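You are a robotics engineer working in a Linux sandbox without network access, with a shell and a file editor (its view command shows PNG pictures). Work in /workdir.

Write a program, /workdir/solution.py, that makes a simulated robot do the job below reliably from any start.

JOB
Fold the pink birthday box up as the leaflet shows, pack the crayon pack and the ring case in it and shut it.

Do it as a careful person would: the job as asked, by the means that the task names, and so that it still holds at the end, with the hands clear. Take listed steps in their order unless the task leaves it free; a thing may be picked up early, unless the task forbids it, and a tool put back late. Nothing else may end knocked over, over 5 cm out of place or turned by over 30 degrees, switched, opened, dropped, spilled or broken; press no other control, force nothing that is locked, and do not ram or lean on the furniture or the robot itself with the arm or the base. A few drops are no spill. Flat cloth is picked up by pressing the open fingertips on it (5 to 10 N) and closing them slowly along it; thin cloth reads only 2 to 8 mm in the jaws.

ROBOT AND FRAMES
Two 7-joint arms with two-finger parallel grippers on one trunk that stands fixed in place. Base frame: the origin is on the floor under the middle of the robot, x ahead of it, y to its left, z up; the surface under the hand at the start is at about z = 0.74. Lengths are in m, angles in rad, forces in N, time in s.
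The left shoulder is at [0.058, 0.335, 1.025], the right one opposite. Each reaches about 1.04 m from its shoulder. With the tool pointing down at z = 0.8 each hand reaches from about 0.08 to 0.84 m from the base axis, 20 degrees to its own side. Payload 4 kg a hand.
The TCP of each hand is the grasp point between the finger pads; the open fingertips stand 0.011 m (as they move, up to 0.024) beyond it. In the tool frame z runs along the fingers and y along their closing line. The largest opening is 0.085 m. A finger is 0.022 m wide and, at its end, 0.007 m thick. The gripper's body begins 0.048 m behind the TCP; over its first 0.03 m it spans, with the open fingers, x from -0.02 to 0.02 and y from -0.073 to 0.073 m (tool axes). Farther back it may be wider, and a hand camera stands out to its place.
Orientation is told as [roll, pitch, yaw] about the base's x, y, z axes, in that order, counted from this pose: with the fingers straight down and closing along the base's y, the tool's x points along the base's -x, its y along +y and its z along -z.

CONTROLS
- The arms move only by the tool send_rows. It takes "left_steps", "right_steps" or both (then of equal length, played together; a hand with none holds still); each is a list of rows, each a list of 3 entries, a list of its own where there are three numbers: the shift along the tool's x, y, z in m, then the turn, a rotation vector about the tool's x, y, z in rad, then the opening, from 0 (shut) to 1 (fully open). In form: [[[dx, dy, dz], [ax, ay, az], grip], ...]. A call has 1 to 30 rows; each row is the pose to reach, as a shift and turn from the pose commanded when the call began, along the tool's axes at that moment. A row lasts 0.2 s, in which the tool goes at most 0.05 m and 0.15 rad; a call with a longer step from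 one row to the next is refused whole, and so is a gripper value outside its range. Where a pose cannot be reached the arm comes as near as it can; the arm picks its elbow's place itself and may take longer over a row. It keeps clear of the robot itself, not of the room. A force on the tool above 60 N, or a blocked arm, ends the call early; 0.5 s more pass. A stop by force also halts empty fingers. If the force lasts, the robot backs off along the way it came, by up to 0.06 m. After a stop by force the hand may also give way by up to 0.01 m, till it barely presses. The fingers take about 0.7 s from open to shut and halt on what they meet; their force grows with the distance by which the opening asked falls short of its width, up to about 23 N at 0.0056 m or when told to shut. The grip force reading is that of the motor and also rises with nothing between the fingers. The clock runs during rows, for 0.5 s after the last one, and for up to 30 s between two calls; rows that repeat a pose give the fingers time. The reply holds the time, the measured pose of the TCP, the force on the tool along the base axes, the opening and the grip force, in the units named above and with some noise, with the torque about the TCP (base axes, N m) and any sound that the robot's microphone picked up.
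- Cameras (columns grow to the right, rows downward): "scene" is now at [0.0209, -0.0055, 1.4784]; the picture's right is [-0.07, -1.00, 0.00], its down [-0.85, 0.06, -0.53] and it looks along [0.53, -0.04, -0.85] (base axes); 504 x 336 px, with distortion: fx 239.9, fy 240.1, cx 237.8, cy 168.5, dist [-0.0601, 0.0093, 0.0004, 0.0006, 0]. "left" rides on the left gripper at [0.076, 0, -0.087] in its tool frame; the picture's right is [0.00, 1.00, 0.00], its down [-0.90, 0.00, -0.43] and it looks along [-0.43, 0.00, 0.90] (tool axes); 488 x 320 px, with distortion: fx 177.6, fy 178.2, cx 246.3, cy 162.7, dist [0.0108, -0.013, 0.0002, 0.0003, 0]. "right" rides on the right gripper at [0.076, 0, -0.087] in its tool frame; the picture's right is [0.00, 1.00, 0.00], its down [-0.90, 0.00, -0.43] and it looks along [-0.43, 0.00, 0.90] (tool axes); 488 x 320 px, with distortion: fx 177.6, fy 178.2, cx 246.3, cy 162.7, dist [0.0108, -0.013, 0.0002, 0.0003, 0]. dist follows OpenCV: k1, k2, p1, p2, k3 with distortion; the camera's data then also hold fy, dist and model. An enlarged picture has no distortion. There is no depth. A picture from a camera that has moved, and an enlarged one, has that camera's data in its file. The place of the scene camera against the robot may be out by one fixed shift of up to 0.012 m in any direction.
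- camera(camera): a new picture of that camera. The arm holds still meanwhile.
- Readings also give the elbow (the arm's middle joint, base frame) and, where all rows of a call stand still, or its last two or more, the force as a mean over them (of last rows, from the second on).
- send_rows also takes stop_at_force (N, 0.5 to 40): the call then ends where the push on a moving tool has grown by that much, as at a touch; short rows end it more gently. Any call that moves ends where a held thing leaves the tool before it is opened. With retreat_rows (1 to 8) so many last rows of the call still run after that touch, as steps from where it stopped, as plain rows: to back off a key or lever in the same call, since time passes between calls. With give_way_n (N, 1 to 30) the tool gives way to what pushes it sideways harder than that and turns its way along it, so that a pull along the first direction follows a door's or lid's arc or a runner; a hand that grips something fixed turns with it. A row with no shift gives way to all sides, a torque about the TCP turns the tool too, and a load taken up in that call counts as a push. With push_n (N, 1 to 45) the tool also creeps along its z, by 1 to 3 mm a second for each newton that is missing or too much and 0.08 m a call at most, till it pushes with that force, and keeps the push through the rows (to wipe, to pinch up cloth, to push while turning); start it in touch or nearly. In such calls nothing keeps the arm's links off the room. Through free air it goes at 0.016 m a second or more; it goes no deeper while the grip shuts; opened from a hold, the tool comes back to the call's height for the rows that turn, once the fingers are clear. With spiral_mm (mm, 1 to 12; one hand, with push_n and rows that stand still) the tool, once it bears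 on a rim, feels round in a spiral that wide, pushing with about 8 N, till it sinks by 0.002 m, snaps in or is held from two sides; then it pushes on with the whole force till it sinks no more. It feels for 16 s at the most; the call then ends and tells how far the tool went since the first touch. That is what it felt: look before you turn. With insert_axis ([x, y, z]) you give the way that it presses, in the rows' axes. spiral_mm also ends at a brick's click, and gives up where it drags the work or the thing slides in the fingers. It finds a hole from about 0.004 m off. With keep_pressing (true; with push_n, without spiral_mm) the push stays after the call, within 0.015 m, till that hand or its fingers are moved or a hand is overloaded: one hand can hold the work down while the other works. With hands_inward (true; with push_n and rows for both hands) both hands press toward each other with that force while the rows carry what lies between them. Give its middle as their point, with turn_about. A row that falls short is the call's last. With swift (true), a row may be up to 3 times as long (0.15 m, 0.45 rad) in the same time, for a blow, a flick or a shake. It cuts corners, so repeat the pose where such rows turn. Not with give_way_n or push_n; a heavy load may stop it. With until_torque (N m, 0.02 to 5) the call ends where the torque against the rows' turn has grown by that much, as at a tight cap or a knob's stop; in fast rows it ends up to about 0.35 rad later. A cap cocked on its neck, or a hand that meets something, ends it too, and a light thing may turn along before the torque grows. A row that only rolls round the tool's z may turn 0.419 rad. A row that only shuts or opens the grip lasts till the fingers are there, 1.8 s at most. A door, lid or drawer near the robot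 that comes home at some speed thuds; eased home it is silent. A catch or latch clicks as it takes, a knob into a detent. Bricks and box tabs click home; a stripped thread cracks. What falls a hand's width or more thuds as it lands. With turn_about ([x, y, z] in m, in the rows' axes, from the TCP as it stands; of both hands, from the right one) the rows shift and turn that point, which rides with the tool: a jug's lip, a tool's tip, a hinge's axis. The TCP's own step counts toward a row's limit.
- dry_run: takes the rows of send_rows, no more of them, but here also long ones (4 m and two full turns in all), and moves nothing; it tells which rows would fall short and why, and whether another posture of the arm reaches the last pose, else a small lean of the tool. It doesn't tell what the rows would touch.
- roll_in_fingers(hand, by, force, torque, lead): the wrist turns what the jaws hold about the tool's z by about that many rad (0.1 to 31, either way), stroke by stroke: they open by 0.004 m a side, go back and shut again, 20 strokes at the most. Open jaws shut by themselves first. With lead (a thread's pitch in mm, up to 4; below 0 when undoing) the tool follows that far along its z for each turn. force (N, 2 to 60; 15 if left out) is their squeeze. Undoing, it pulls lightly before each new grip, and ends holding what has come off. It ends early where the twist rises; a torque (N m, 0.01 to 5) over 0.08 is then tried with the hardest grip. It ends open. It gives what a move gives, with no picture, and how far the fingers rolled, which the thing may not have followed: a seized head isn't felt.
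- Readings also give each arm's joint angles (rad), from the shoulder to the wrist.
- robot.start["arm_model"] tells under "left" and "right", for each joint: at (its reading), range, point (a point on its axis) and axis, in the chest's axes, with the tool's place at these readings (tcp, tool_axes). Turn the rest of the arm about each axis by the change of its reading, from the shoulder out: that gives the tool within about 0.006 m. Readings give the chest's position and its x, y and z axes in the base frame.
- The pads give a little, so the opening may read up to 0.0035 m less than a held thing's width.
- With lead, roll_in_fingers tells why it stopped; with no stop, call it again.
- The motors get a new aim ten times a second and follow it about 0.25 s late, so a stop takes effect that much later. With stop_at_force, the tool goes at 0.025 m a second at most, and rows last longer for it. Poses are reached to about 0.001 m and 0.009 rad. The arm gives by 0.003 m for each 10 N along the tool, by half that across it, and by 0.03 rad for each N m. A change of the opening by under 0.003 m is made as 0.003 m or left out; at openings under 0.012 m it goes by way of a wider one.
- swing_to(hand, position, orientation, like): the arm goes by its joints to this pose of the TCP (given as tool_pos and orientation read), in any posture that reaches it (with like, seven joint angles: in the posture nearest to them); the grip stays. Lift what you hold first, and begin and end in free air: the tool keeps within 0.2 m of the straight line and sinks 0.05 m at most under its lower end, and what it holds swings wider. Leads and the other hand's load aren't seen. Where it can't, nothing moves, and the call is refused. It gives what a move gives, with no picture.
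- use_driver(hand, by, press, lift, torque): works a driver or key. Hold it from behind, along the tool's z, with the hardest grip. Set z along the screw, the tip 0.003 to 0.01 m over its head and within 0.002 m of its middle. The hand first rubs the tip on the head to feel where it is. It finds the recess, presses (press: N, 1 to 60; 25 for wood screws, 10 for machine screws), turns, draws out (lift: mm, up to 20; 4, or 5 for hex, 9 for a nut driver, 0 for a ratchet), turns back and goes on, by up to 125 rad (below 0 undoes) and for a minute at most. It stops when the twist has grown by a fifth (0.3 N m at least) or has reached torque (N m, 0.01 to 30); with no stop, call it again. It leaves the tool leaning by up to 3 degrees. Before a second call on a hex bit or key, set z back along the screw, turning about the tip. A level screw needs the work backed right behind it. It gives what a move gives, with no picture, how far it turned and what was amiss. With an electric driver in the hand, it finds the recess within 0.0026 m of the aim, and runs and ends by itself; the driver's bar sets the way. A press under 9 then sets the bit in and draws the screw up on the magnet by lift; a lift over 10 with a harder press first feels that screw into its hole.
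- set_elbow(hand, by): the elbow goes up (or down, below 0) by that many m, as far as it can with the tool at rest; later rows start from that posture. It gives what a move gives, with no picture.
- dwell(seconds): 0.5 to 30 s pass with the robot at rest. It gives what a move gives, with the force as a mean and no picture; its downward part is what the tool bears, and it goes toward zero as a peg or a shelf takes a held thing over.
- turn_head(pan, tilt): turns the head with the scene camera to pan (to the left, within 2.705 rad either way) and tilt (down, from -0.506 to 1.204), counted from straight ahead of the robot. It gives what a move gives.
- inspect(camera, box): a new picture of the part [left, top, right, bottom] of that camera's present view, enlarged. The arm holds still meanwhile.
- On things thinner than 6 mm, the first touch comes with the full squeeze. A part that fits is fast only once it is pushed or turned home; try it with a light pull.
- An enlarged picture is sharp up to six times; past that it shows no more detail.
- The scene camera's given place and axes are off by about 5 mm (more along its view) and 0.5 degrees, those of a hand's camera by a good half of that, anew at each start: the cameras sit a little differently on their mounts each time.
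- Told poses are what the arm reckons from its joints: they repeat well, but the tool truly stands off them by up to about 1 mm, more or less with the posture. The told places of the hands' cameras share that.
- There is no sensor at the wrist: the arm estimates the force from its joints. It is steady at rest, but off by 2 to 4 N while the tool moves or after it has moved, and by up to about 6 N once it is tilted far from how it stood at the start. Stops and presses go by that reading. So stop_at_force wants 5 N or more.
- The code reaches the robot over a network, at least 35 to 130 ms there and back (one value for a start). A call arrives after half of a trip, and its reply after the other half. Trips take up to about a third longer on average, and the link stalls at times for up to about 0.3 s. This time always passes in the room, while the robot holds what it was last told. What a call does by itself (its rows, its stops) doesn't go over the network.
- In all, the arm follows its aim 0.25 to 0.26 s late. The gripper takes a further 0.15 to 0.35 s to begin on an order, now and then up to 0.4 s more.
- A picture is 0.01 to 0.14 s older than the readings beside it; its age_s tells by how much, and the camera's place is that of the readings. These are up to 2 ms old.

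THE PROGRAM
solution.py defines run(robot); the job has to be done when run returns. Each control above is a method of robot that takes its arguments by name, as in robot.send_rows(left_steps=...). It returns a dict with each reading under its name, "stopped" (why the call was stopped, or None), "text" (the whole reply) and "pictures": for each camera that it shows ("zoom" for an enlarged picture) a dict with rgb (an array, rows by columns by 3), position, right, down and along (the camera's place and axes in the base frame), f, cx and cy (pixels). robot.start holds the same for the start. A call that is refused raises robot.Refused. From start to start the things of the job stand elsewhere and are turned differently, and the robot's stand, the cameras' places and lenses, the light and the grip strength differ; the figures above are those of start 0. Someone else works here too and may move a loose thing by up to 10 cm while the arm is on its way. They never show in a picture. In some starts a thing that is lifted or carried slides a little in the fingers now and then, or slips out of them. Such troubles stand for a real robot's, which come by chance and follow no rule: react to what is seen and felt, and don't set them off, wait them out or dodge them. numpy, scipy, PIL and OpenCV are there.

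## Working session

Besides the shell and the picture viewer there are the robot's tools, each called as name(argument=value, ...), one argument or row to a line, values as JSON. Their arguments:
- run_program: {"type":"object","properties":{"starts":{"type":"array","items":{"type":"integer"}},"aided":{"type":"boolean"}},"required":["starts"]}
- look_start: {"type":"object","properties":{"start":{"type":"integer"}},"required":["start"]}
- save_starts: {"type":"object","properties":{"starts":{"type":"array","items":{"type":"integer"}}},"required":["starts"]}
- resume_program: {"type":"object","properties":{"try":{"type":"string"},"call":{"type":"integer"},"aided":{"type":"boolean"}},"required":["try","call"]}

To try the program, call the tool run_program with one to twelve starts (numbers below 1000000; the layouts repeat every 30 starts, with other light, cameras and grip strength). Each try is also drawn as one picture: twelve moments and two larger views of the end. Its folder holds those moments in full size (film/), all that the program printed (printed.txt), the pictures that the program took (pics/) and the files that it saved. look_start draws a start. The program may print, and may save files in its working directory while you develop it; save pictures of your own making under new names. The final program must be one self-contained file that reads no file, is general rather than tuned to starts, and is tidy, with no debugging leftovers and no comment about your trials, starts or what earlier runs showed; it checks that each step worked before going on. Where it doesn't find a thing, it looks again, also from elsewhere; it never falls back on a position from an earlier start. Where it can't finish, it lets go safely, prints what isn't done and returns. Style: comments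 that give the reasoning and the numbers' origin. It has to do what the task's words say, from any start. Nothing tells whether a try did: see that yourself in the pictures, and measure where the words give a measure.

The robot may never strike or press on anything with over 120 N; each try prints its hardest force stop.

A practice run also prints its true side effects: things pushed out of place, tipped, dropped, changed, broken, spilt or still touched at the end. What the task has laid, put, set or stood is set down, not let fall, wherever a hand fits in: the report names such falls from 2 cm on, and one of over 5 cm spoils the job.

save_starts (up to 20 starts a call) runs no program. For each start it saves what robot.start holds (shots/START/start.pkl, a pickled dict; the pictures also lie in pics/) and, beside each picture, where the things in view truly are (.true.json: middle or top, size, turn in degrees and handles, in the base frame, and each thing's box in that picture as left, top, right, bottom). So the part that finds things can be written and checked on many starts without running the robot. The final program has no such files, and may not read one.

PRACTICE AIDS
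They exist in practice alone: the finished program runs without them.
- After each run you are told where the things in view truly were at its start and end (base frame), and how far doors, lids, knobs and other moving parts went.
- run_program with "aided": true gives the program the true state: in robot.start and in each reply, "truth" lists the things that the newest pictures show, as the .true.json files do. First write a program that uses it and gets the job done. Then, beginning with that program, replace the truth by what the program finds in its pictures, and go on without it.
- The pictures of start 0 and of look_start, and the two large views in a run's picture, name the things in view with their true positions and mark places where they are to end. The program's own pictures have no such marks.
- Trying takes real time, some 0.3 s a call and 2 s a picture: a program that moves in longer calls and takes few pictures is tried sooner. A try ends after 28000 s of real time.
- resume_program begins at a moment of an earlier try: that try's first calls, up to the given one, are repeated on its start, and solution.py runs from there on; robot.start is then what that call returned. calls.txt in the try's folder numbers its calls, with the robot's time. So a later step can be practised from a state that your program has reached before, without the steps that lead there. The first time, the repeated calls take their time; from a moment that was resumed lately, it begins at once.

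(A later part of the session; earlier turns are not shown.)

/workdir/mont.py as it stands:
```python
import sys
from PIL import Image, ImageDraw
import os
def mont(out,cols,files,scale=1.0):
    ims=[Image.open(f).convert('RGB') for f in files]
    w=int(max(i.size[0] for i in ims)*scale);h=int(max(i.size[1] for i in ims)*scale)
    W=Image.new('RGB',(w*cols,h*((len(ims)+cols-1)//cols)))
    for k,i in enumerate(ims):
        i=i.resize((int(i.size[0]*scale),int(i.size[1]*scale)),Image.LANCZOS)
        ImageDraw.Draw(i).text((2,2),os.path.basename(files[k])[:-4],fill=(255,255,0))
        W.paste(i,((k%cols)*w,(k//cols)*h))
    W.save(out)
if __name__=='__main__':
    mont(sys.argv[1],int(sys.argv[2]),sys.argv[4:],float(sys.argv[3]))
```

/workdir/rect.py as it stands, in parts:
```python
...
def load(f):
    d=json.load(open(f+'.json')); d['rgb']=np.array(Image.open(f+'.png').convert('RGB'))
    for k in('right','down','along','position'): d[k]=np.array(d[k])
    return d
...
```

resume_program(
  try="036_start21",
  call=147,
  aided=true,
)

```text
start 21: the program ran to its end; ended at 376 s after 29 calls; force stops 0; side effects: none; picture: runs/037_start21/film.png
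truly, at the start (base frame, m): pink birthday box middle [0.436, 0.011, 0.741], turned -81.0 degrees; crayon pack middle [0.588, -0.187, 0.748], turned 174.0 degrees; pink birthday box inside top [0.438, 0.012, 0.743], turned -81.0 degrees; ring case middle [0.516, 0.233, 0.753], turned -3.0 degrees; pink birthday box right side middle [0.453, -0.094, 0.741], turned to -0.0 degrees (shut 90.0, open 0.0); pink birthday box right front ear middle [0.362, -0.109, 0.741], turned to -0.0 degrees (shut 90.0, open 0.0); pink birthday box left side middle [0.42, 0.117, 0.741], turned to -0.0 degrees (shut 90.0, open 0.0); pink birthday box right back ear middle [0.544, -0.08, 0.741], turned to 0.0 degrees (shut 90.0, open 0.0); pink birthday box left back ear middle [0.51, 0.132, 0.741], turned to 0.0 degrees (shut 90.0, open 0.0); pink birthday box left front ear middle [0.328, 0.103, 0.741], turned to -0.0 degrees (shut 90.0, open 0.0); pink birthday box front wall middle [0.345, -0.003, 0.741], turned to -0.0 degrees (shut 90.0, open 0.0); pink birthday box wall top middle [0.317, -0.008, 0.741], turned to -0.0 degrees (shut 90.0, open 0.0); pink birthday box back wall middle [0.528, 0.026, 0.741], turned to -0.0 degrees (shut 90.0, open 0.0); pink birthday box inner wall middle [0.289, -0.012, 0.741], turned to -0.0 degrees (shut 90.0, open 0.0); pink birthday box right lid wing middle [0.632, -0.055, 0.741], turned to 0.0 degrees (shut 90.0, open 0.0); pink birthday box left lid wing middle [0.601, 0.135, 0.741], turned to 0.0 degrees (shut 90.0, open 0.0)
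truly, at the end (base frame, m): pink birthday box middle [0.398, 0.008, 0.741], turned -118.0 degrees; pink birthday box inside top [0.4, 0.007, 0.743], turned -118.0 degrees; pink birthday box right lid wing middle [0.366, -0.062, 0.772], turned to 89.9 degrees (shut 90.0, open 0.0); pink birthday box right side middle [0.36, -0.064, 0.767], turned to 89.4 degrees (shut 90.0, open 0.0); pink birthday box left lid wing middle [0.437, 0.072, 0.773], turned to 98.5 degrees (shut 90.0, open 0.0); pink birthday box left side middle [0.436, 0.08, 0.767], turned to 89.4 degrees (shut 90.0, open 0.0); pink birthday box right back ear middle [0.429, -0.068, 0.767], turned to 89.8 degrees (shut 90.0, open 0.0); pink birthday box left back ear middle [0.479, 0.026, 0.767], turned to 89.7 degrees (shut 90.0, open 0.0); pink birthday box lid middle [0.404, 0.005, 0.791], turned to 93.3 degrees (shut 90.0, open 0.0); pink birthday box back wall middle [0.458, -0.023, 0.767], turned to 87.6 degrees (shut 90.0, open 0.0); pink birthday box wall top middle [0.342, 0.038, 0.793], turned to 76.1 degrees (shut 90.0, open 0.0); pink birthday box lid flap middle [0.349, 0.034, 0.769], turned to 86.4 degrees (shut 90.0, open 0.0); pink birthday box inner wall middle [0.345, 0.036, 0.769], turned to 102.8 degrees (shut 90.0, open 0.0); pink birthday box front wall middle [0.339, 0.039, 0.767], turned to 89.6 degrees (shut 90.0, open 0.0); birthday box leaflet middle [0.888, -0.016, 0.873], turned -90.0 degrees
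truly, parts that move: pink birthday box right side turns from 90 (shut) to 0 (open) degrees: -0 at the start, -0 to 89.4 on the way, 89.4 at the end; pink birthday box right front ear turns from 90 (shut) to 0 (open) degrees: -0 at the start, -0 to 89.6 on the way, 89.6 at the end; pink birthday box left side turns from 90 (shut) to 0 (open) degrees: -0 at the start, -0 to 89.4 on the way, 89.4 at the end; pink birthday box right back ear turns from 90 (shut) to 0 (open) degrees: 0 at the start, 0 to 90.7 on the way, 89.8 at the end; pink birthday box left back ear turns from 90 (shut) to 0 (open) degrees: 0 at the start, 0 to 90.1 on the way, 89.7 at the end; pink birthday box left front ear turns from 90 (shut) to 0 (open) degrees: -0 at the start, -0 to 90.1 on the way, 89.6 at the end; pink birthday box front wall turns from 90 (shut) to 0 (open) degrees: -0 at the start, -0 to 90.5 on the way, 89.6 at the end; pink birthday box wall top turns from 90 (shut) to 0 (open) degrees: -0 at the start, -0 to 78.1 on the way, 76.1 at the end
.4] r e[-1.6  0.  11.3] F[ 4.  -1.8 17.9] l=62 [-0.2  0.8 -0.6  2.  -0.2  0.6 -1.2] [ 0.4  1.  -0.1  1.1 -0.3  1.3 -0.9]
      box [1.8 0.9 1. ] 0.0 0
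151 unheld l e[ 0.5 -0.1  0.2] F[ 0.  -1.1  0.5] r e[-2.5  0.4 11.3] F[ 2.7 -1.9 17.6]  [ 0.3  0.5 -0.7  2.1  0.5  0.7 -0.8] [ 0.4  1.  -0.1  1.1 -0.3  1.3 -0.9]
      box [1.3 1.8 1. ] 0.0 0
152 56 l e[ 0.2  0.  -0. ] F[ 0.3 -1.4  1.4] r e[-2.7  0.4 11.3] F[ 2.6 -1.8 17.4] 
      box [0.4 1.4 1. ] 0.0 0
153 64 l e[ 0.5  0.1 -0.3] F[-1.2 -2.7  0.4] r e[-2.8  0.7 11.3] F[ 2.5 -1.4 17.4] lf=61
      box [0.4 1.4 1. ] 0.0 0
154 72 l e[ 0.3 -0.2 -0.3] F[ 0.1 -2.2  1.5] r e[-2.9  0.6 11.5] F[ 2.2 -1.2 17.4] lf=68
      box [0.4 1.4 1. ] 0.0 0
155 80 l e[ 0.3 -0.7 -0.1] F[ 0.3 -3.3 -0.1] r e[-2.9  1.  11.5] F[ 2.  -0.8 17.4] lf=76
      box [0.4 1.4 1. ] 0.0 0
156 88 l e[ 0.2 -0.2 -0.5] F[-1.  -2.7  0.9] r e[-3.   1.3 11.2] F[ 1.8 -0.5 17.1] lf=84
      box [0.4 1.4 1. ] 0.0 0
157 96 l e[ 0.5 -0.6  0. ] F[-1.1 -3.7  1. ] r e[-3.   1.5 11.2] F[ 1.6 -0.  17. ] lf=92
      box [0.4 1.4 1. ] 0.0 0
158 101 l e[ 0.5 -0.2 -0.6] F[ 0.8 -3.3  1.2] r e[-3.1  1.7 11.1] F[ 1.6  0.2 17.1] lf=97
      box [0.4 1.4 1. ] 0.0 0
160 66 l e[ 0.2 -1.1 -1.1] F[-0.8 -3.6  1.2] r e[-3.3  3.9 14. ] F[ 2.   0.6 22.9] bw=87 l=68 lf=95 rfe=90
      box [0.4 1.4 1. ] 0.0 0
161 70 l e[ 0.5 -0.6 -0.6] F[ 0.2 -2.6 -0.2] r e[-3.2  3.6 13.9] F[ 1.4  1.1 20.1] l=73
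      box [0.4 1.4 1. ] 0.0 0
162 74 l e[ 0.4  0.2 -0.3] F[-0.7 -1.5  0.7] r e[-3.5  3.6 13.9] F[ 1.4  2.  20.3] l=77
      box [0.4 1.4 1. ] 0.0 0
163 78 l e[ 0.5  0.2 -0.3] F[-0.7 -1.6  0.6] r e[-3.6  3.5 13.8] F[ 1.6  1.5 20.5] l=82
      box [0.4 1.4 1. ] 0.0 0
165 away l e[0.  0.  0.3] F[ 0.9 -1.1 -0.4] r e[-3.8  3.4 13.8] F[ 1.1  1.4 20.1] 
      box [0.4 1.4 1. ] 0.0 0
166 over l e[ 0.2  0.4 -0.7] F[ 0.2 -1.2  1.2] r e[0.2 0.5 0.1] F[ 0.4 -2.5 -0.2] 
167 15 l e[ 0.2  0.4 -0.6] F[ 0.2 -2.1  2.5] r e[0.2 0.6 0.3] F[ 0.4 -2.5 -0.2] l=85 lf=92
168 8 l e[-0.1  0.1  0.2] F[ 0.6 -1.6  2.6] r e[0.2 0.6 0.3] F[ 0.4 -2.5 -0.2] l=88 lf=91
169 3 l e[0.  0.1 0.3] F[0.1 0.  2.1] r e[0.2 0.6 0.3] F[ 0.4 -2.5 -0.2] l=90 lf=89
170 0 l e[-0.2 -0.2  0.3] F[ 0.3 -1.1  1.9] r e[0.2 0.6 0.3] F[ 0.4 -2.4 -0.2] 
171 -3 l e[-0.2 -0.1  0.3] F[ 0.3 -0.8  2.8] r e[0.2 0.6 0.3] F[ 0.4 -2.5 -0.3] l=93 lf=87
173 rel l e[-0.1  0.4 -0.4] F[ 0.6 -2.2  0.5] r e[0.2 0.6 0.3] F[ 0.4 -2.5 -0.2] 
176 end l e[-0.1  0.  -1.2] F[ 0.6 -1.1  1.5] r e[-0.5  0.5 -0.2] F[-1.3 -0.   0.8] rs=89
      box [ 2.7 -0.8  1. ] 0.0 0
```

```bash
cd /workdir; python mont.py v/m.png 2 1.3 runs/037_start21/pics/*zoom.png
```

```text
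(no output)
```

View /workdir/v/m.png

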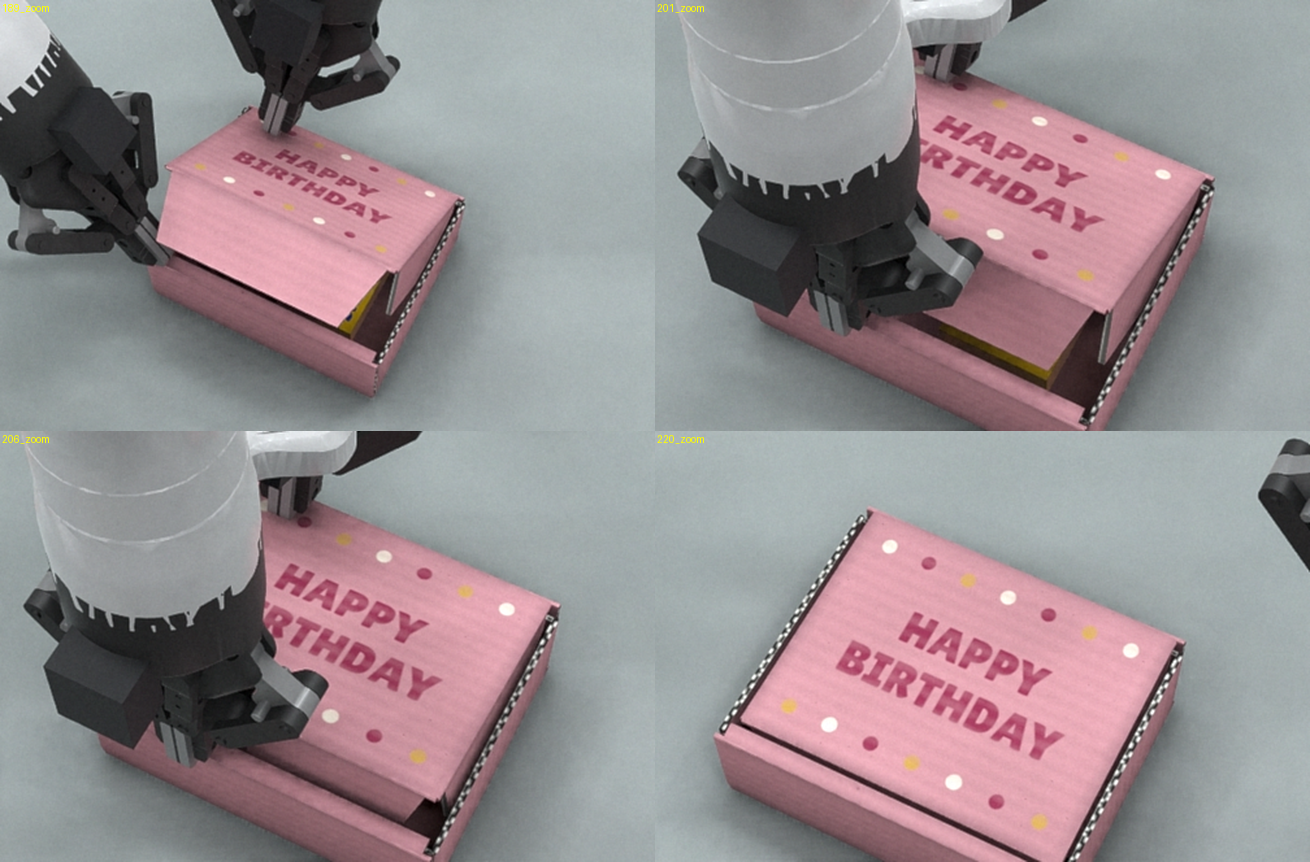

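```bash
cd /workdir; cat top2.py rect.py kin.py; python top2.py
```

```text
from rect import *
W=Image.new('RGB',(6*330,5*270))
for s in range(30):
    pic=load(f'shots/{s}/pics/000_scene')
    im=rectify(pic,V(0,0,740),-90,-550,550,100,1000,z=0,s=0.3,grid=False)
    for x in range(200,1000,200): cv2.line(im,(0,int((1000-x)*.3)),(330,int((1000-x)*.3)),(0,0,255),1)
    for y in (-400,-200,0,200,400): cv2.line(im,(165+int(y*.3),0),(165+int(y*.3),270),(0,0,255),1)
    cv2.putText(im,str(s),(3,15),0,.6,(255,255,0),2)
    W.paste(Image.fromarray(im),((s%6)*330,(s//6)*270))
W.save('v/top.png')
for s in range(30):
    T={t['name']:t for t in json.load(open(f'shots/{s}/pics/000_scene.true.json'))['things']}
    b=T['pink birthday box']; o=V(*b['centre'])*1000; B=Rz(b['yaw'])
    out='%2d box %4.0f %4.0f d=%3.0f'%(s,o[0],o[1],-90-b['yaw'])
    for n in ('crayon pack','ring case'):
        if n in T:
            c=V(*T[n]['centre'])*1000; l=B.T@(c-o); out+=' | %s (%4.0f %4.0f) loc (%4.0f %4.0f) %4.0f'%(n[0],c[0],c[1],l[0],l[1],(T[n]['yaw']-b['yaw']+90)%180-90)
        else: out+=' | none'
    print(out)
from lib import *
import json
from PIL import Image
def load(f):
    d=json.load(open(f+'.json')); d['rgb']=np.array(Image.open(f+'.png').convert('RGB'))
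    for k in('right','down','along','position'): d[k]=np.array(d[k])
    return d
def rectify(pic,o,yaw,x0,x1,y0,y1,z=3,s=4,grid=True):
    X,Y=np.meshgrid(np.arange(x0,x1,1/s),np.arange(y1,y0,-1/s))
    P=np.stack([X.ravel(),Y.ravel(),np.full(X.size,z)],1)@Rz(yaw).T+o
    uv=project(pic,P).reshape(*X.shape,2).astype(np.float32)
    im=cv2.remap(pic['rgb'],uv[...,0],uv[...,1],cv2.INTER_CUBIC)
    if grid:
        g=im.copy()
        for x in range(int(np.ceil(x0/10))*10,x1,10):
            cv2.line(g,(int((x-x0)*s),0),(int((x-x0)*s),im.shape[0]),(0,0,255) if x%50==0 else (0,120,0),1)
            if x%20==0: cv2.putText(im,str(x),(int((x-x0)*s),12),0,.4,(255,255,0))
        for y in range(int(np.ceil(y0/10))*10,y1,10):
            cv2.line(g,(0,int((y1-y)*s)),(im.shape[1],int((y1-y)*s)),(0,0,255) if y%50==0 else (0,120,0),1)
            if y%20==0: cv2.putText(im,str(y),(0,int((y1-y)*s)),0,.4,(255,255,0))
        im=cv2.addWeighted(im,.75,g,.25,0)
    return im
if __name__=='__main__':
    o=V(537.2,13.3,740)
    a=rectify(load('runs/004_start26/pics/003_zoom'),o,-95.1,-150,150,-190,10,s=5)
    Image.fromarray(a).save('v/r1.png')
    a=rectify(load('runs/003_start13/pics/011_zoom'),V(477,-67,740),-71.2,-150,150,20,300,s=5)
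    Image.fromarray(a).save('v/r2.png')
from lib import *
S0=pickle.load(open('shots/0/start.pkl','rb'))
AM=S0['arm_model']; CH=V(0,0,1024.8)
def fk(h,q):
    m=AM[h]; R=np.eye(3); t=np.zeros(3); pts=[];axs=[]
    for a,p,q0,qi in zip(m['axis'],m['point'],m['at'],q):
        a=V(*a);a/=np.linalg.norm(a);p=V(*p)*1000+CH
        pts.append(R@p+t); axs.append(R@a)
        Ri=Rot.from_rotvec(a*(qi-q0)).as_matrix()
        t=t+R@(p-Ri@p); R=R@Ri
    return R@(V(*m['tcp'])*1000+CH)+t, R@np.array(m['tool_axes']).T, np.array(pts), np.array(axs)
def ik(h,p,R,q,n=60):
    q=np.array(q,float)
    for i in range(n):
        pp,RR,pts,axs=fk(h,q)
        e=np.r_[(p-pp)/1000,Rot.from_matrix(R@RR.T).as_rotvec()*.3]
        if np.abs(e).max()<1e-5: break
        J=np.vstack([np.cross(axs,pp-pts).T/1000,axs.T*.3])
        e*=min(1,.05/np.abs(e).max())
        q+=J.T@np.linalg.solve(J@J.T+1e-5*np.eye(6),e)
    return q,np.abs(e).max()
if __name__=='__main__':
    np.set_printoptions(precision=2)
    Q={h:np.array([pickle.load(open(f'shots/{s}/start.pkl','rb'))[h+'_joint angles'] for s in range(30)]) for h in('left','right')}
    P={h:np.array([pickle.load(open(f'shots/{s}/start.pkl','rb'))[h+'_tool_pos'] for s in range(30)]) for h in('left','right')}
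    for h in Q: print(h,Q[h].min(0),Q[h].max(0),P[h].min(0),P[h].max(0))
    C=np.array([pickle.load(open(f'shots/{s}/start.pkl','rb'))['chest position'] for s in range(30)]);print(C.min(0),C.max(0))
    C=np.array([pickle.load(open(f'shots/{s}/start.pkl','rb'))['head pan, tilt'] for s in range(30)]);print(C.min(0),C.max(0))
    C=np.array([pickle.load(open(f'shots/{s}/start.pkl','rb'))['pictures']['scene']['f'] for s in range(30)]);print(C.min(0),C.max(0))
    C=np.array([pickle.load(open(f'shots/{s}/start.pkl','rb'))['pictures']['scene']['position'] for s in range(30)]);print(C.min(0),C.max(0))
    C=np.array([pickle.load(open(f'shots/{s}/start.pkl','rb'))['pictures']['left']['f'] for s in range(30)]);print(C.min(0),C.max(0))
    print({pickle.load(open(f'shots/{s}/start.pkl','rb'))['pictures'][c]['rgb'].shape for s in range(30) for c in ('left','scene')})
    np.set_printoptions(precision=3)
    for s in range(0,30,3):
        d=pickle.load(open(f'shots/{s}/start.pkl','rb')); R=Rot.from_euler('xyz',d['left_orientation']).as_matrix()@R0; pic=d['pictures']['left']
        print(R.T@(pic['position']-d['left_tool_pos']),R.T@pic['along'],pic.get('model'),pic.get('dist'),d['pictures']['scene'].get('model'))
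    print(fk('left',[0.136, 1.063, -0.806, 1.4, 0.822, 1.031, 2.131])[0])
 0 box  500  -11 d= 31 | c ( 434 -213) loc ( 207   47)  -78 | r ( 589  204) loc (-230  -34)  -72
 1 box  494  -73 d= 32 | c ( 425 -277) loc ( 210   50)  -24 | r ( 400  224) loc (-202 -237)  -66
 2 box  524   -5 d= 59 | c ( 375 -144) loc ( 199   42)  -26 | r ( 745  146) loc (-267  -16)   22
 3 box  486 -108 d= 36 | c ( 583 -314) loc ( 110  200)   72 | r ( 697    9) loc (-219  102)   24
 4 box  428   48 d=-28 | c ( 527 -171) loc ( 240  -15)  -52 | r ( 525  324) loc (-198  215)   63
 5 box  440  -54 d=-22 | c ( 525 -266) loc ( 228   -1)  -52 | r ( 602  186) loc (-162  240)   84
 6 box  440  -36 d=-36 | c ( 387 -228) loc ( 124 -156)   -5 | r ( 456  190) loc (-173  146)  -89
 7 box  465   -2 d=-19 | c ( 465 -213) loc ( 200  -69)  -49 | r ( 678  229) loc (-149  277)   10
 8 box  384   20 d= 10 | c ( 334 -248) loc ( 273   -3)  -47 | r ( 354  221) loc (-193  -64)   68
 9 box  501  -62 d=-39 | c ( 565 -268) loc ( 200  -80)    7 | r ( 519  238) loc (-222  203)  -42
10 box  580   37 d= 77 | c ( 590 -239) loc (  52  271)  -71 | r ( 820  160) loc (-262  -66)  -52
11 box  400 -104 d= 21 | c ( 333 -307) loc ( 214   10)   76 | r ( 333  151) loc (-214 -154)   47
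12 box  421 -121 d=-30 | c ( 415 -319) loc ( 168 -104)  -56 | r ( 393  112) loc (-216   92)   45
13 box  477  -67 d=-19 | c ( 502 -287) loc ( 216  -48)   52 | r ( 454  177) loc (-238   58)   26
14 box  540  -32 d=  7 | c ( 529 -276) loc ( 244   19)   54 | r ( 647  158) loc (-202   83)   51
15 box  403  -77 d= 30 | c ( 473 -331) loc ( 185  188)   64 | r ( 607   26) loc (-191  125)   77
16 box  446 -113 d=-16 | c ( 631 -258) loc ( 190  138)  -66 | r ( 375  140) loc (-263    1)   70
17 box  452    4 d= 24 | c ( 469 -276) loc ( 249  129)   53 | r ( 621  175) loc (-225   85)   62
18 box  437   63 d= -1 | c ( 469 -144) loc ( 208   28)  -69 | r ( 399  295) loc (-233  -34)  -17
19 box  408  -14 d=-15 | c ( 489 -204) loc ( 204   29)   50 | r ( 479  186) loc (-175  120)  -17
20 box  481  -69 d= -3 | c ( 581 -248) loc ( 184   90)   54 | r ( 584  180) loc (-243  116)   72
21 box  436   11 d= -9 | c ( 588 -187) loc ( 219  119)   75 | r ( 516  233) loc (-207  114)   78
22 box  427   66 d= -6 | c ( 509 -207) loc ( 280   53)   39 | r ( 462  304) loc (-233   60)   62
23 box  415   43 d= 23 | c ( 493 -211) loc ( 203  171)  -87 | r ( 462  237) loc (-197  -33)   29
24 box  438  -43 d= -4 | c ( 552 -334) loc ( 298   93)  -35 | r ( 631  164) loc (-193  207)  -40
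25 box  483  -98 d= 36 | c ( 595 -268) loc (  72  191)   86 | r ( 491  154) loc (-209 -142)  -16
26 box  537   13 d=  5 | c ( 508 -294) loc ( 308   -2)   79 | r ( 579  247) loc (-237   21)   43
27 box  469   -2 d=-21 | c ( 634 -246) loc ( 287   67)   21 | r ( 404  204) loc (-216   13)   45
28 box  459   78 d=  8 | c ( 483 -128) loc ( 201   52)   81 | r ( 430  327) loc (-243  -63)  -73
29 box  498   43 d=-24 | c ( 390 -185) loc ( 164 -191)  -62 | r ( 499  258) loc (-196   88)  -17
```

View /workdir/v/top.png

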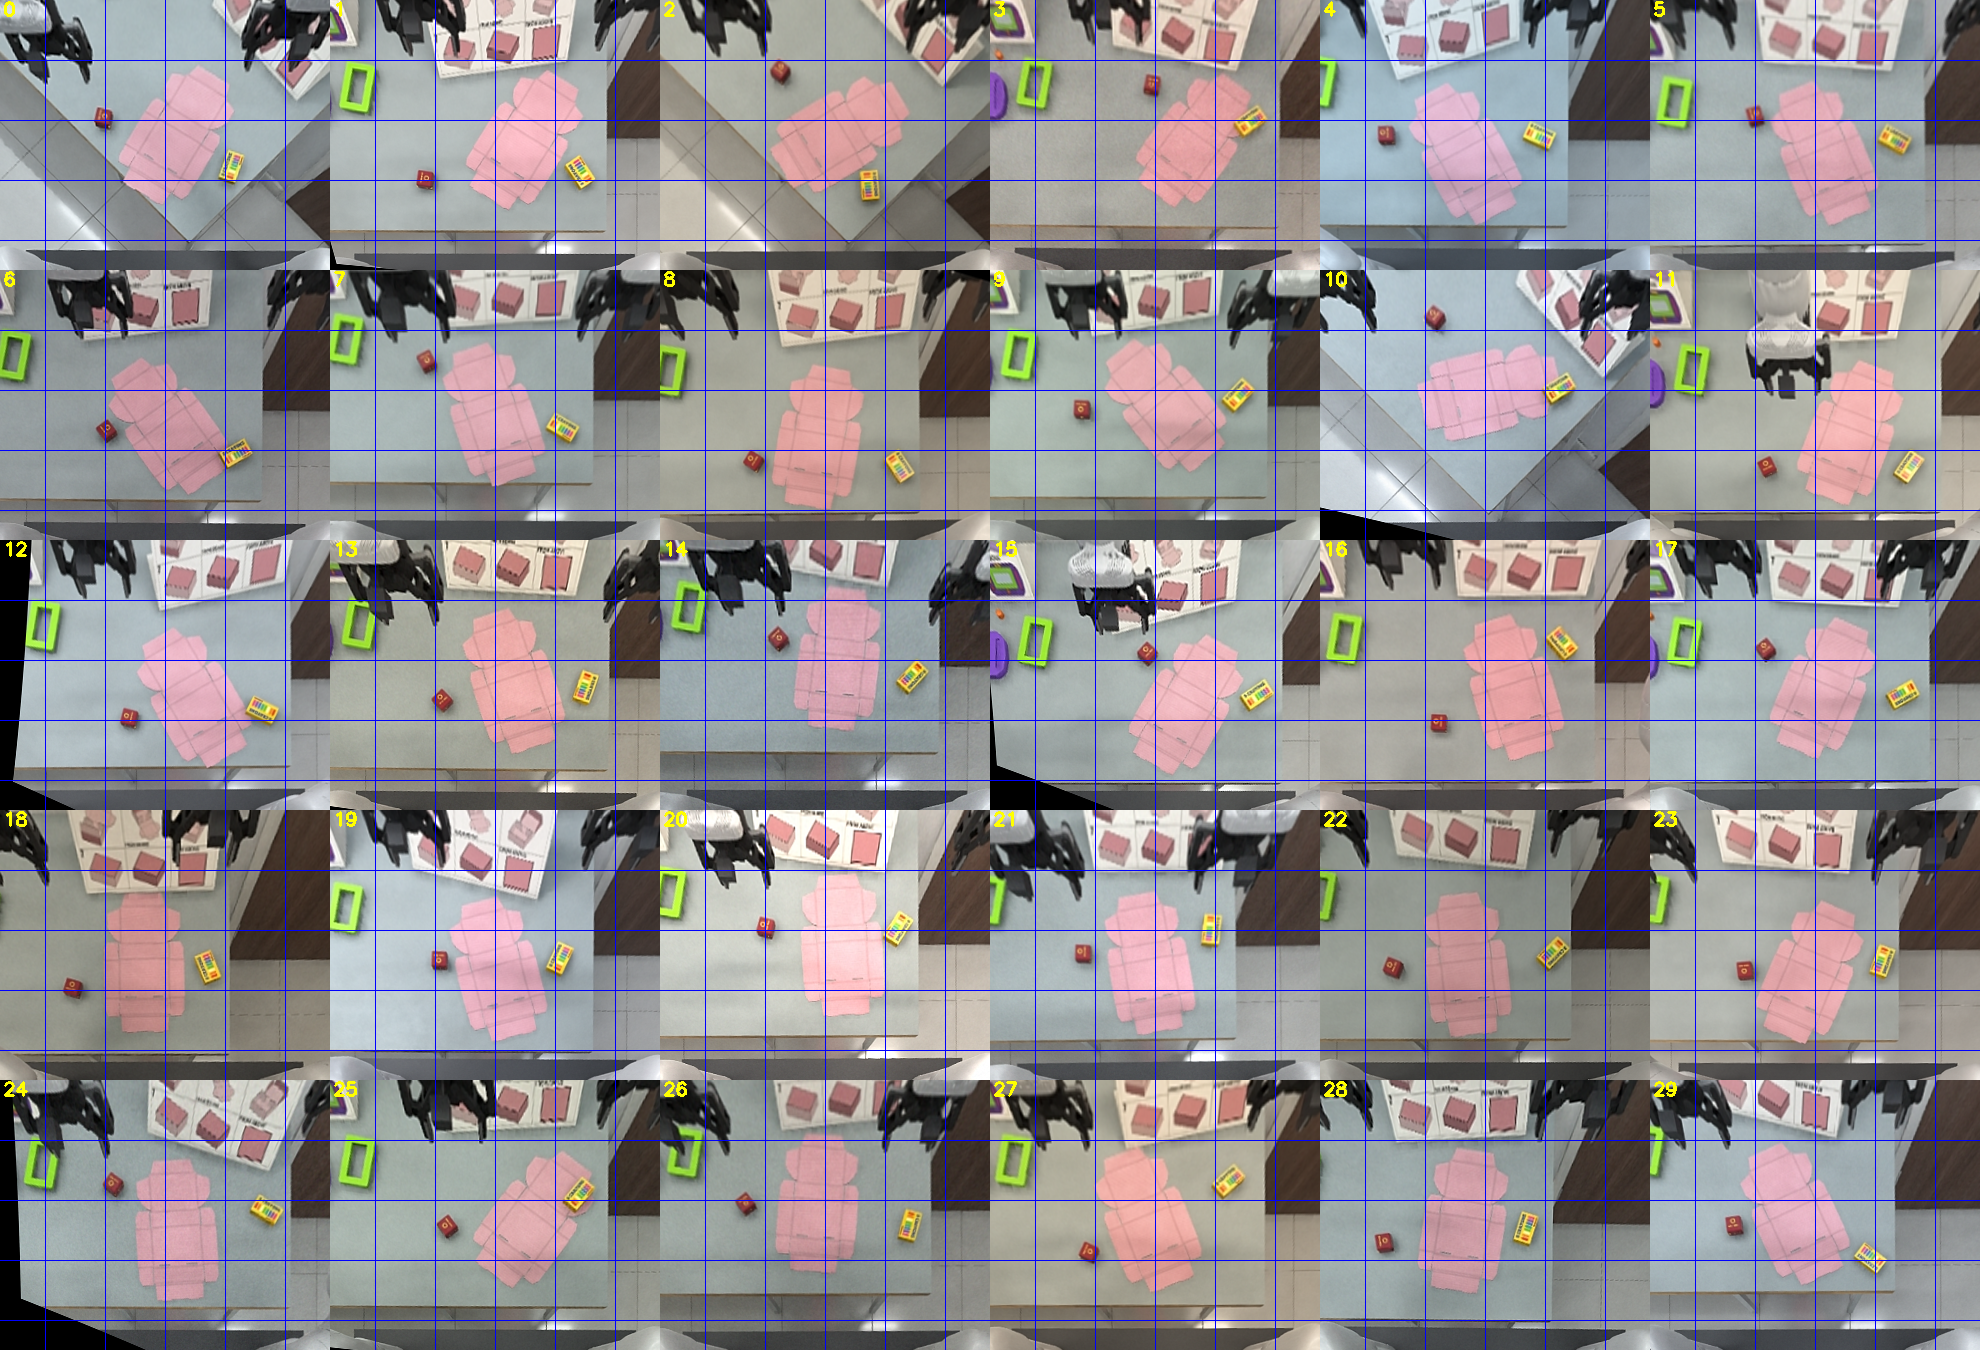

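```bash
cd /workdir; for r in 020 021 022 023 024 025 026 035; do echo "== $r"; sed -n '/^def run/,$p' runs/${r}_start*/solution.py; done; python - <<'E'
import json
for s in (3,6,10,25,12):
    T={t['name']:t for t in json.load(open(f'/workdir/shots/{s}/pics/000_scene.true.json'))['things']}
    print(s,T['crayon pack'],T['pink birthday box'])
S=set()
for s in range(30):
  for c in ('scene','left','right'):
    for t in json.load(open(f'/workdir/shots/{s}/pics/000_{c}.true.json'))['things']:
        if 'size' in t: S.add((t['name'],tuple(t['size'])))
print(S)
E
```

```text
== 020
def run(robot):
    b=Bot2(robot); b.frame()
    b.call('turn_head',pan=0,tilt=1.03)
    for h in HANDS: b.home(h)
    b.sc=b.look('scene'); b.frame(); print(b.o,b.yaw)
    for h in ('right','left'):
        fold_side(b,h); o=OTHER[h]
        if h=='left': break
        b.mv({o:b.letgo(o)+[park(b,o,180)],h:[b.up(h,100),park(b,h,270)]}); b.frame(); print(b.o,b.yaw)
    b.frame(); print(b.o,b.yaw)
    for e in(-1,1): fold_ear(b,'left',e)
    b.mv({'left':[b.up('left',100),park(b,'left',270)],'right':b.letgo('right')+[park(b,'right',180,0)]}); b.frame(); print(b.o,b.yaw)
    ha,hp=hold(b,'left',[-35,0],w=40)
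    b.mv({'left':ha+hp},step=15)
    for e in(-1,1): fold_ear(b,'right',e)
    b.mv({'right':[b.up('right',100),park(b,'right',270)],'left':b.letgo('left')}); b.frame(); print(b.o,b.yaw)
    b.snap(); b.sh()
    front1(b); b.frame(); print(b.o,b.yaw)
    front2(b); b.frame(); print(b.o,b.yaw)
== 021
def run(robot):
    b=resume(robot,'020_start21',39); b.snap(); b.frame(); print(b.o,b.yaw); free(b)
    square(b); b.frame(); print(b.o,b.yaw)
    front1(b); b.frame(); print(b.o,b.yaw)
    front2(b); b.frame(); print(b.o,b.yaw)
== 022
def run(robot):
    b=resume(robot,'021_start21',43); b.snap(); b.frame(); print(b.o,b.yaw); free(b)
    front1(b); b.frame(); print(b.o,b.yaw)
    front2(b); b.frame(); print(b.o,b.yaw)
== 023
def run(robot):
    b=resume(robot,'022_start21',75); b.snap(); b.frame(); print(b.o,b.yaw)
    h='right'; o='left'
    T=lambda z: b.pose(o,[-60,-62,z],270,(-30,0),0,low=True)
    b.mv({o:[dz(b.P[o],20),dz(b.P[o],85),T(85),T(64)]},step=20); b.sh('over')
    P=b.P[h].copy(); P[6]=13
    b.mv({h:[P]*3}); b.sh('loose'); print(b.last[h+'_width'])
    for z in (56,52,48,44,40):
        r=b.mv({o:[T(z)]},step=4); b.sh(z); print(r['text'][-150:] if z==44 else '')
    b.snap()
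    P[6]=30
    b.mv({o:[T(90)],h:[P]*4}); b.sh('off')
    b.mv({h:[dz(P,80)]}); b.sh('rel'); b.snap()
== 024
def run(robot):
    b=resume(robot,'023_start21',82); b.snap(); b.frame(); print(b.o,b.yaw)
    h='right'; o='left'
    T=lambda z: b.pose(o,[-60,-62,z],270,(-30,0),0,low=True)
    z0=b.P[h][2]-740; print(z0, b.where(h))
    for y,z in ((-56,0),(-58,0),(-60,-1),(-62,-2),(-64,-3),(-66,-5)):
        r=b.mv({h:[b.pose(h,[6,y,z0+z],270,(0,0),17,finger=(0,1))]*2},step=4); b.sh(y)
    b.snap()
    P=b.P[h].copy(); P[6]=60
    b.mv({o:[T(90)]}); b.sh('off')
    b.mv({h:[P]*4}); b.sh('rel'); b.snap()
== 025
def run(robot):
    b=resume(robot,'023_start21',77); b.snap(); b.frame(); print(b.o,b.yaw)
    h='right'; o='left'
    T=lambda z: b.pose(o,[-60,-62,z],270,(-30,0),0,low=True)
    P=b.P[h].copy()
    for z in (52,46,41):
        r=b.mv({o:[T(z)]},step=4); b.sh(z)
    for z in (5,10,15,20):
        r=b.mv({h:[dz(P,-z)]},step=4); b.sh(-z); print(b.last[h+'_width'])
    b.snap()
    b.mv({o:[T(90)],h:[dz(P,-4)]}); b.sh('off')
    P=b.P[h].copy(); P[6]=60
    b.mv({h:[P]*4}); b.sh('rel'); b.snap()
== 026
def run(robot):
    b=resume(robot,'023_start21',77); b.snap(); b.frame(); print(b.o,b.yaw)
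    h='right'; o='left'
    T=lambda z: b.pose(o,[-60,-62,z],270,(-30,0),0,low=True)
    P=b.P[h].copy()
    r=b.mv({o:[T(45)]},step=4); b.sh('press'); print(b.last[h+'_gripper_force'])
    for w,z in ((6,0),(9.3,0),(9.3,6),(0,10),(0,16)):
        P[6]=w; r=b.mv({h:[dz(P,-z)]*3},step=4); b.sh((w,z)); print(b.last[h+'_width'],b.last[h+'_gripper_force'])
        if 'heard' in r: break
    P[6]=0
    b.mv({o:[T(100)],h:[dz(P,-3)]}); b.sh('off')
    Q=b.P[h].copy(); Q[:3]+=b.B@V(0,-110,0)
    b.mv({h:[Q],o:[park(b,o,270,0)]},step=15); b.sh('pulled',1)
    Q[6]=50; b.mv({h:[Q]*4+[dz(Q,80),park(b,h,180)]}); b.sc=b.look('scene'); b.frame(); print(b.o,b.yaw)
    for h in ('right','left'):
        s=SG[h]; o=OTHER[h]
        fold_flap(b,h,[s*77,193],[s,0],43,172,180,hold(b,o,[-s*30,190],w=0),back_to=85)
        up=lambda h,turn: b.pose(h,[SG[h]*110,190,120],turn,w=0)
        b.mv({o:[dz(b.P[o],100),up(o,180 if h=='right' else 270)],h:[b.up(h,100),up(h,270)]}); b.frame(); print(b.o,b.yaw)
    fold_flap(b,'right',[25,240.5],[0,1],42.5,182,270,hold(b,'left',[-35,165],w=0),back_to=90)
    b.mv({h:[b.up(h,120),b.pose(h,[SG[h]*150,100,140],270,w=0)] for h in HANDS}); b.frame(); print(b.o,b.yaw)
    b.snap((0,100,20)); b.sh('',1)
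== 035
def run(robot):
    b=resume(robot,'026_start21',101); b.snap(); b.frame(); print(b.o,b.yaw)
    fold_flap(b,'right',[25,240.5],[0,1],42.5,105,270,hold(b,'left',[-35,165],w=0),back_to=45,wait=2)
    b.mv({h:[b.up(h,120),b.pose(h,[SG[h]*150,100,140],270,w=0)] for h in HANDS}); b.snap(); b.frame(); print(b.o,b.yaw); b.sh('flap',1)
    pack(b,'right','crayon pack',(25,4),180,55,180,5)
    pack(b,'left','ring case',(-36,3),270,50,90,8)
    shift(b,'right',(400,10),-118)
    lid5(b); lid6(b)
3 {'name': 'crayon pack', 'centre': [0.583, -0.314, 0.751], 'size': [0.092, 0.055, 0.017], 'yaw': -54.0, 'tilt': 0, 'foot_top_z': [0.743, 0.76], 'box': [276, 143, 300, 164]} {'name': 'pink birthday box', 'centre': [0.486, -0.108, 0.741], 'size': [0.163, 0.133, 0.003], 'yaw': -126.0, 'tilt': 0, 'foot_top_z': [0.74, 0.743], 'box': [216, 159, 269, 201]}
6 {'name': 'crayon pack', 'centre': [0.387, -0.228, 0.748], 'size': [0.092, 0.055, 0.017], 'yaw': -59.0, 'tilt': 0, 'foot_top_z': [0.74, 0.757], 'box': [282, 162, 317, 193]} {'name': 'pink birthday box', 'centre': [0.44, -0.036, 0.741], 'size': [0.163, 0.133, 0.003], 'yaw': -54.0, 'tilt': 0, 'foot_top_z': [0.74, 0.743], 'box': [202, 140, 269, 198]}
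10 {'name': 'crayon pack', 'centre': [0.59, -0.239, 0.751], 'size': [0.092, 0.055, 0.017], 'yaw': -58.0, 'tilt': 0, 'foot_top_z': [0.743, 0.76], 'box': [240, 160, 265, 182]} {'name': 'pink birthday box', 'centre': [0.58, 0.037, 0.742], 'size': [0.163, 0.133, 0.003], 'yaw': -167.0, 'tilt': 0, 'foot_top_z': [0.74, 0.743], 'box': [163, 169, 210, 213]}
25 {'name': 'crayon pack', 'centre': [0.595, -0.268, 0.751], 'size': [0.092, 0.055, 0.017], 'yaw': -40.0, 'tilt': 0, 'foot_top_z': [0.743, 0.76], 'box': [273, 130, 298, 156]} {'name': 'pink birthday box', 'centre': [0.483, -0.098, 0.742], 'size': [0.163, 0.133, 0.003], 'yaw': -126.0, 'tilt': 0, 'foot_top_z': [0.74, 0.743], 'box': [211, 153, 274, 202]}
12 {'name': 'crayon pack', 'centre': [0.415, -0.319, 0.75], 'size': [0.092, 0.055, 0.017], 'yaw': 64.0, 'tilt': 2, 'foot_top_z': [0.74, 0.76], 'box': [246, 124, 276, 141]} {'name': 'pink birthday box', 'centre': [0.421, -0.121, 0.742], 'size': [0.163, 0.133, 0.003], 'yaw': -60.0, 'tilt': 0, 'foot_top_z': [0.74, 0.743], 'box': [168, 128, 235, 189]}
{('ring case', (0.05, 0.05, 0.026)), ('crayon pack', (0.092, 0.055, 0.017)), ('pink birthday box', (0.163, 0.133, 0.003)), ('birthday box leaflet', (0.42, 0.193, 0.265)), ('pink birthday box inside', (0.136, 0.096)), ('screen frame', (0.152, 0.094, 0.016))}
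```

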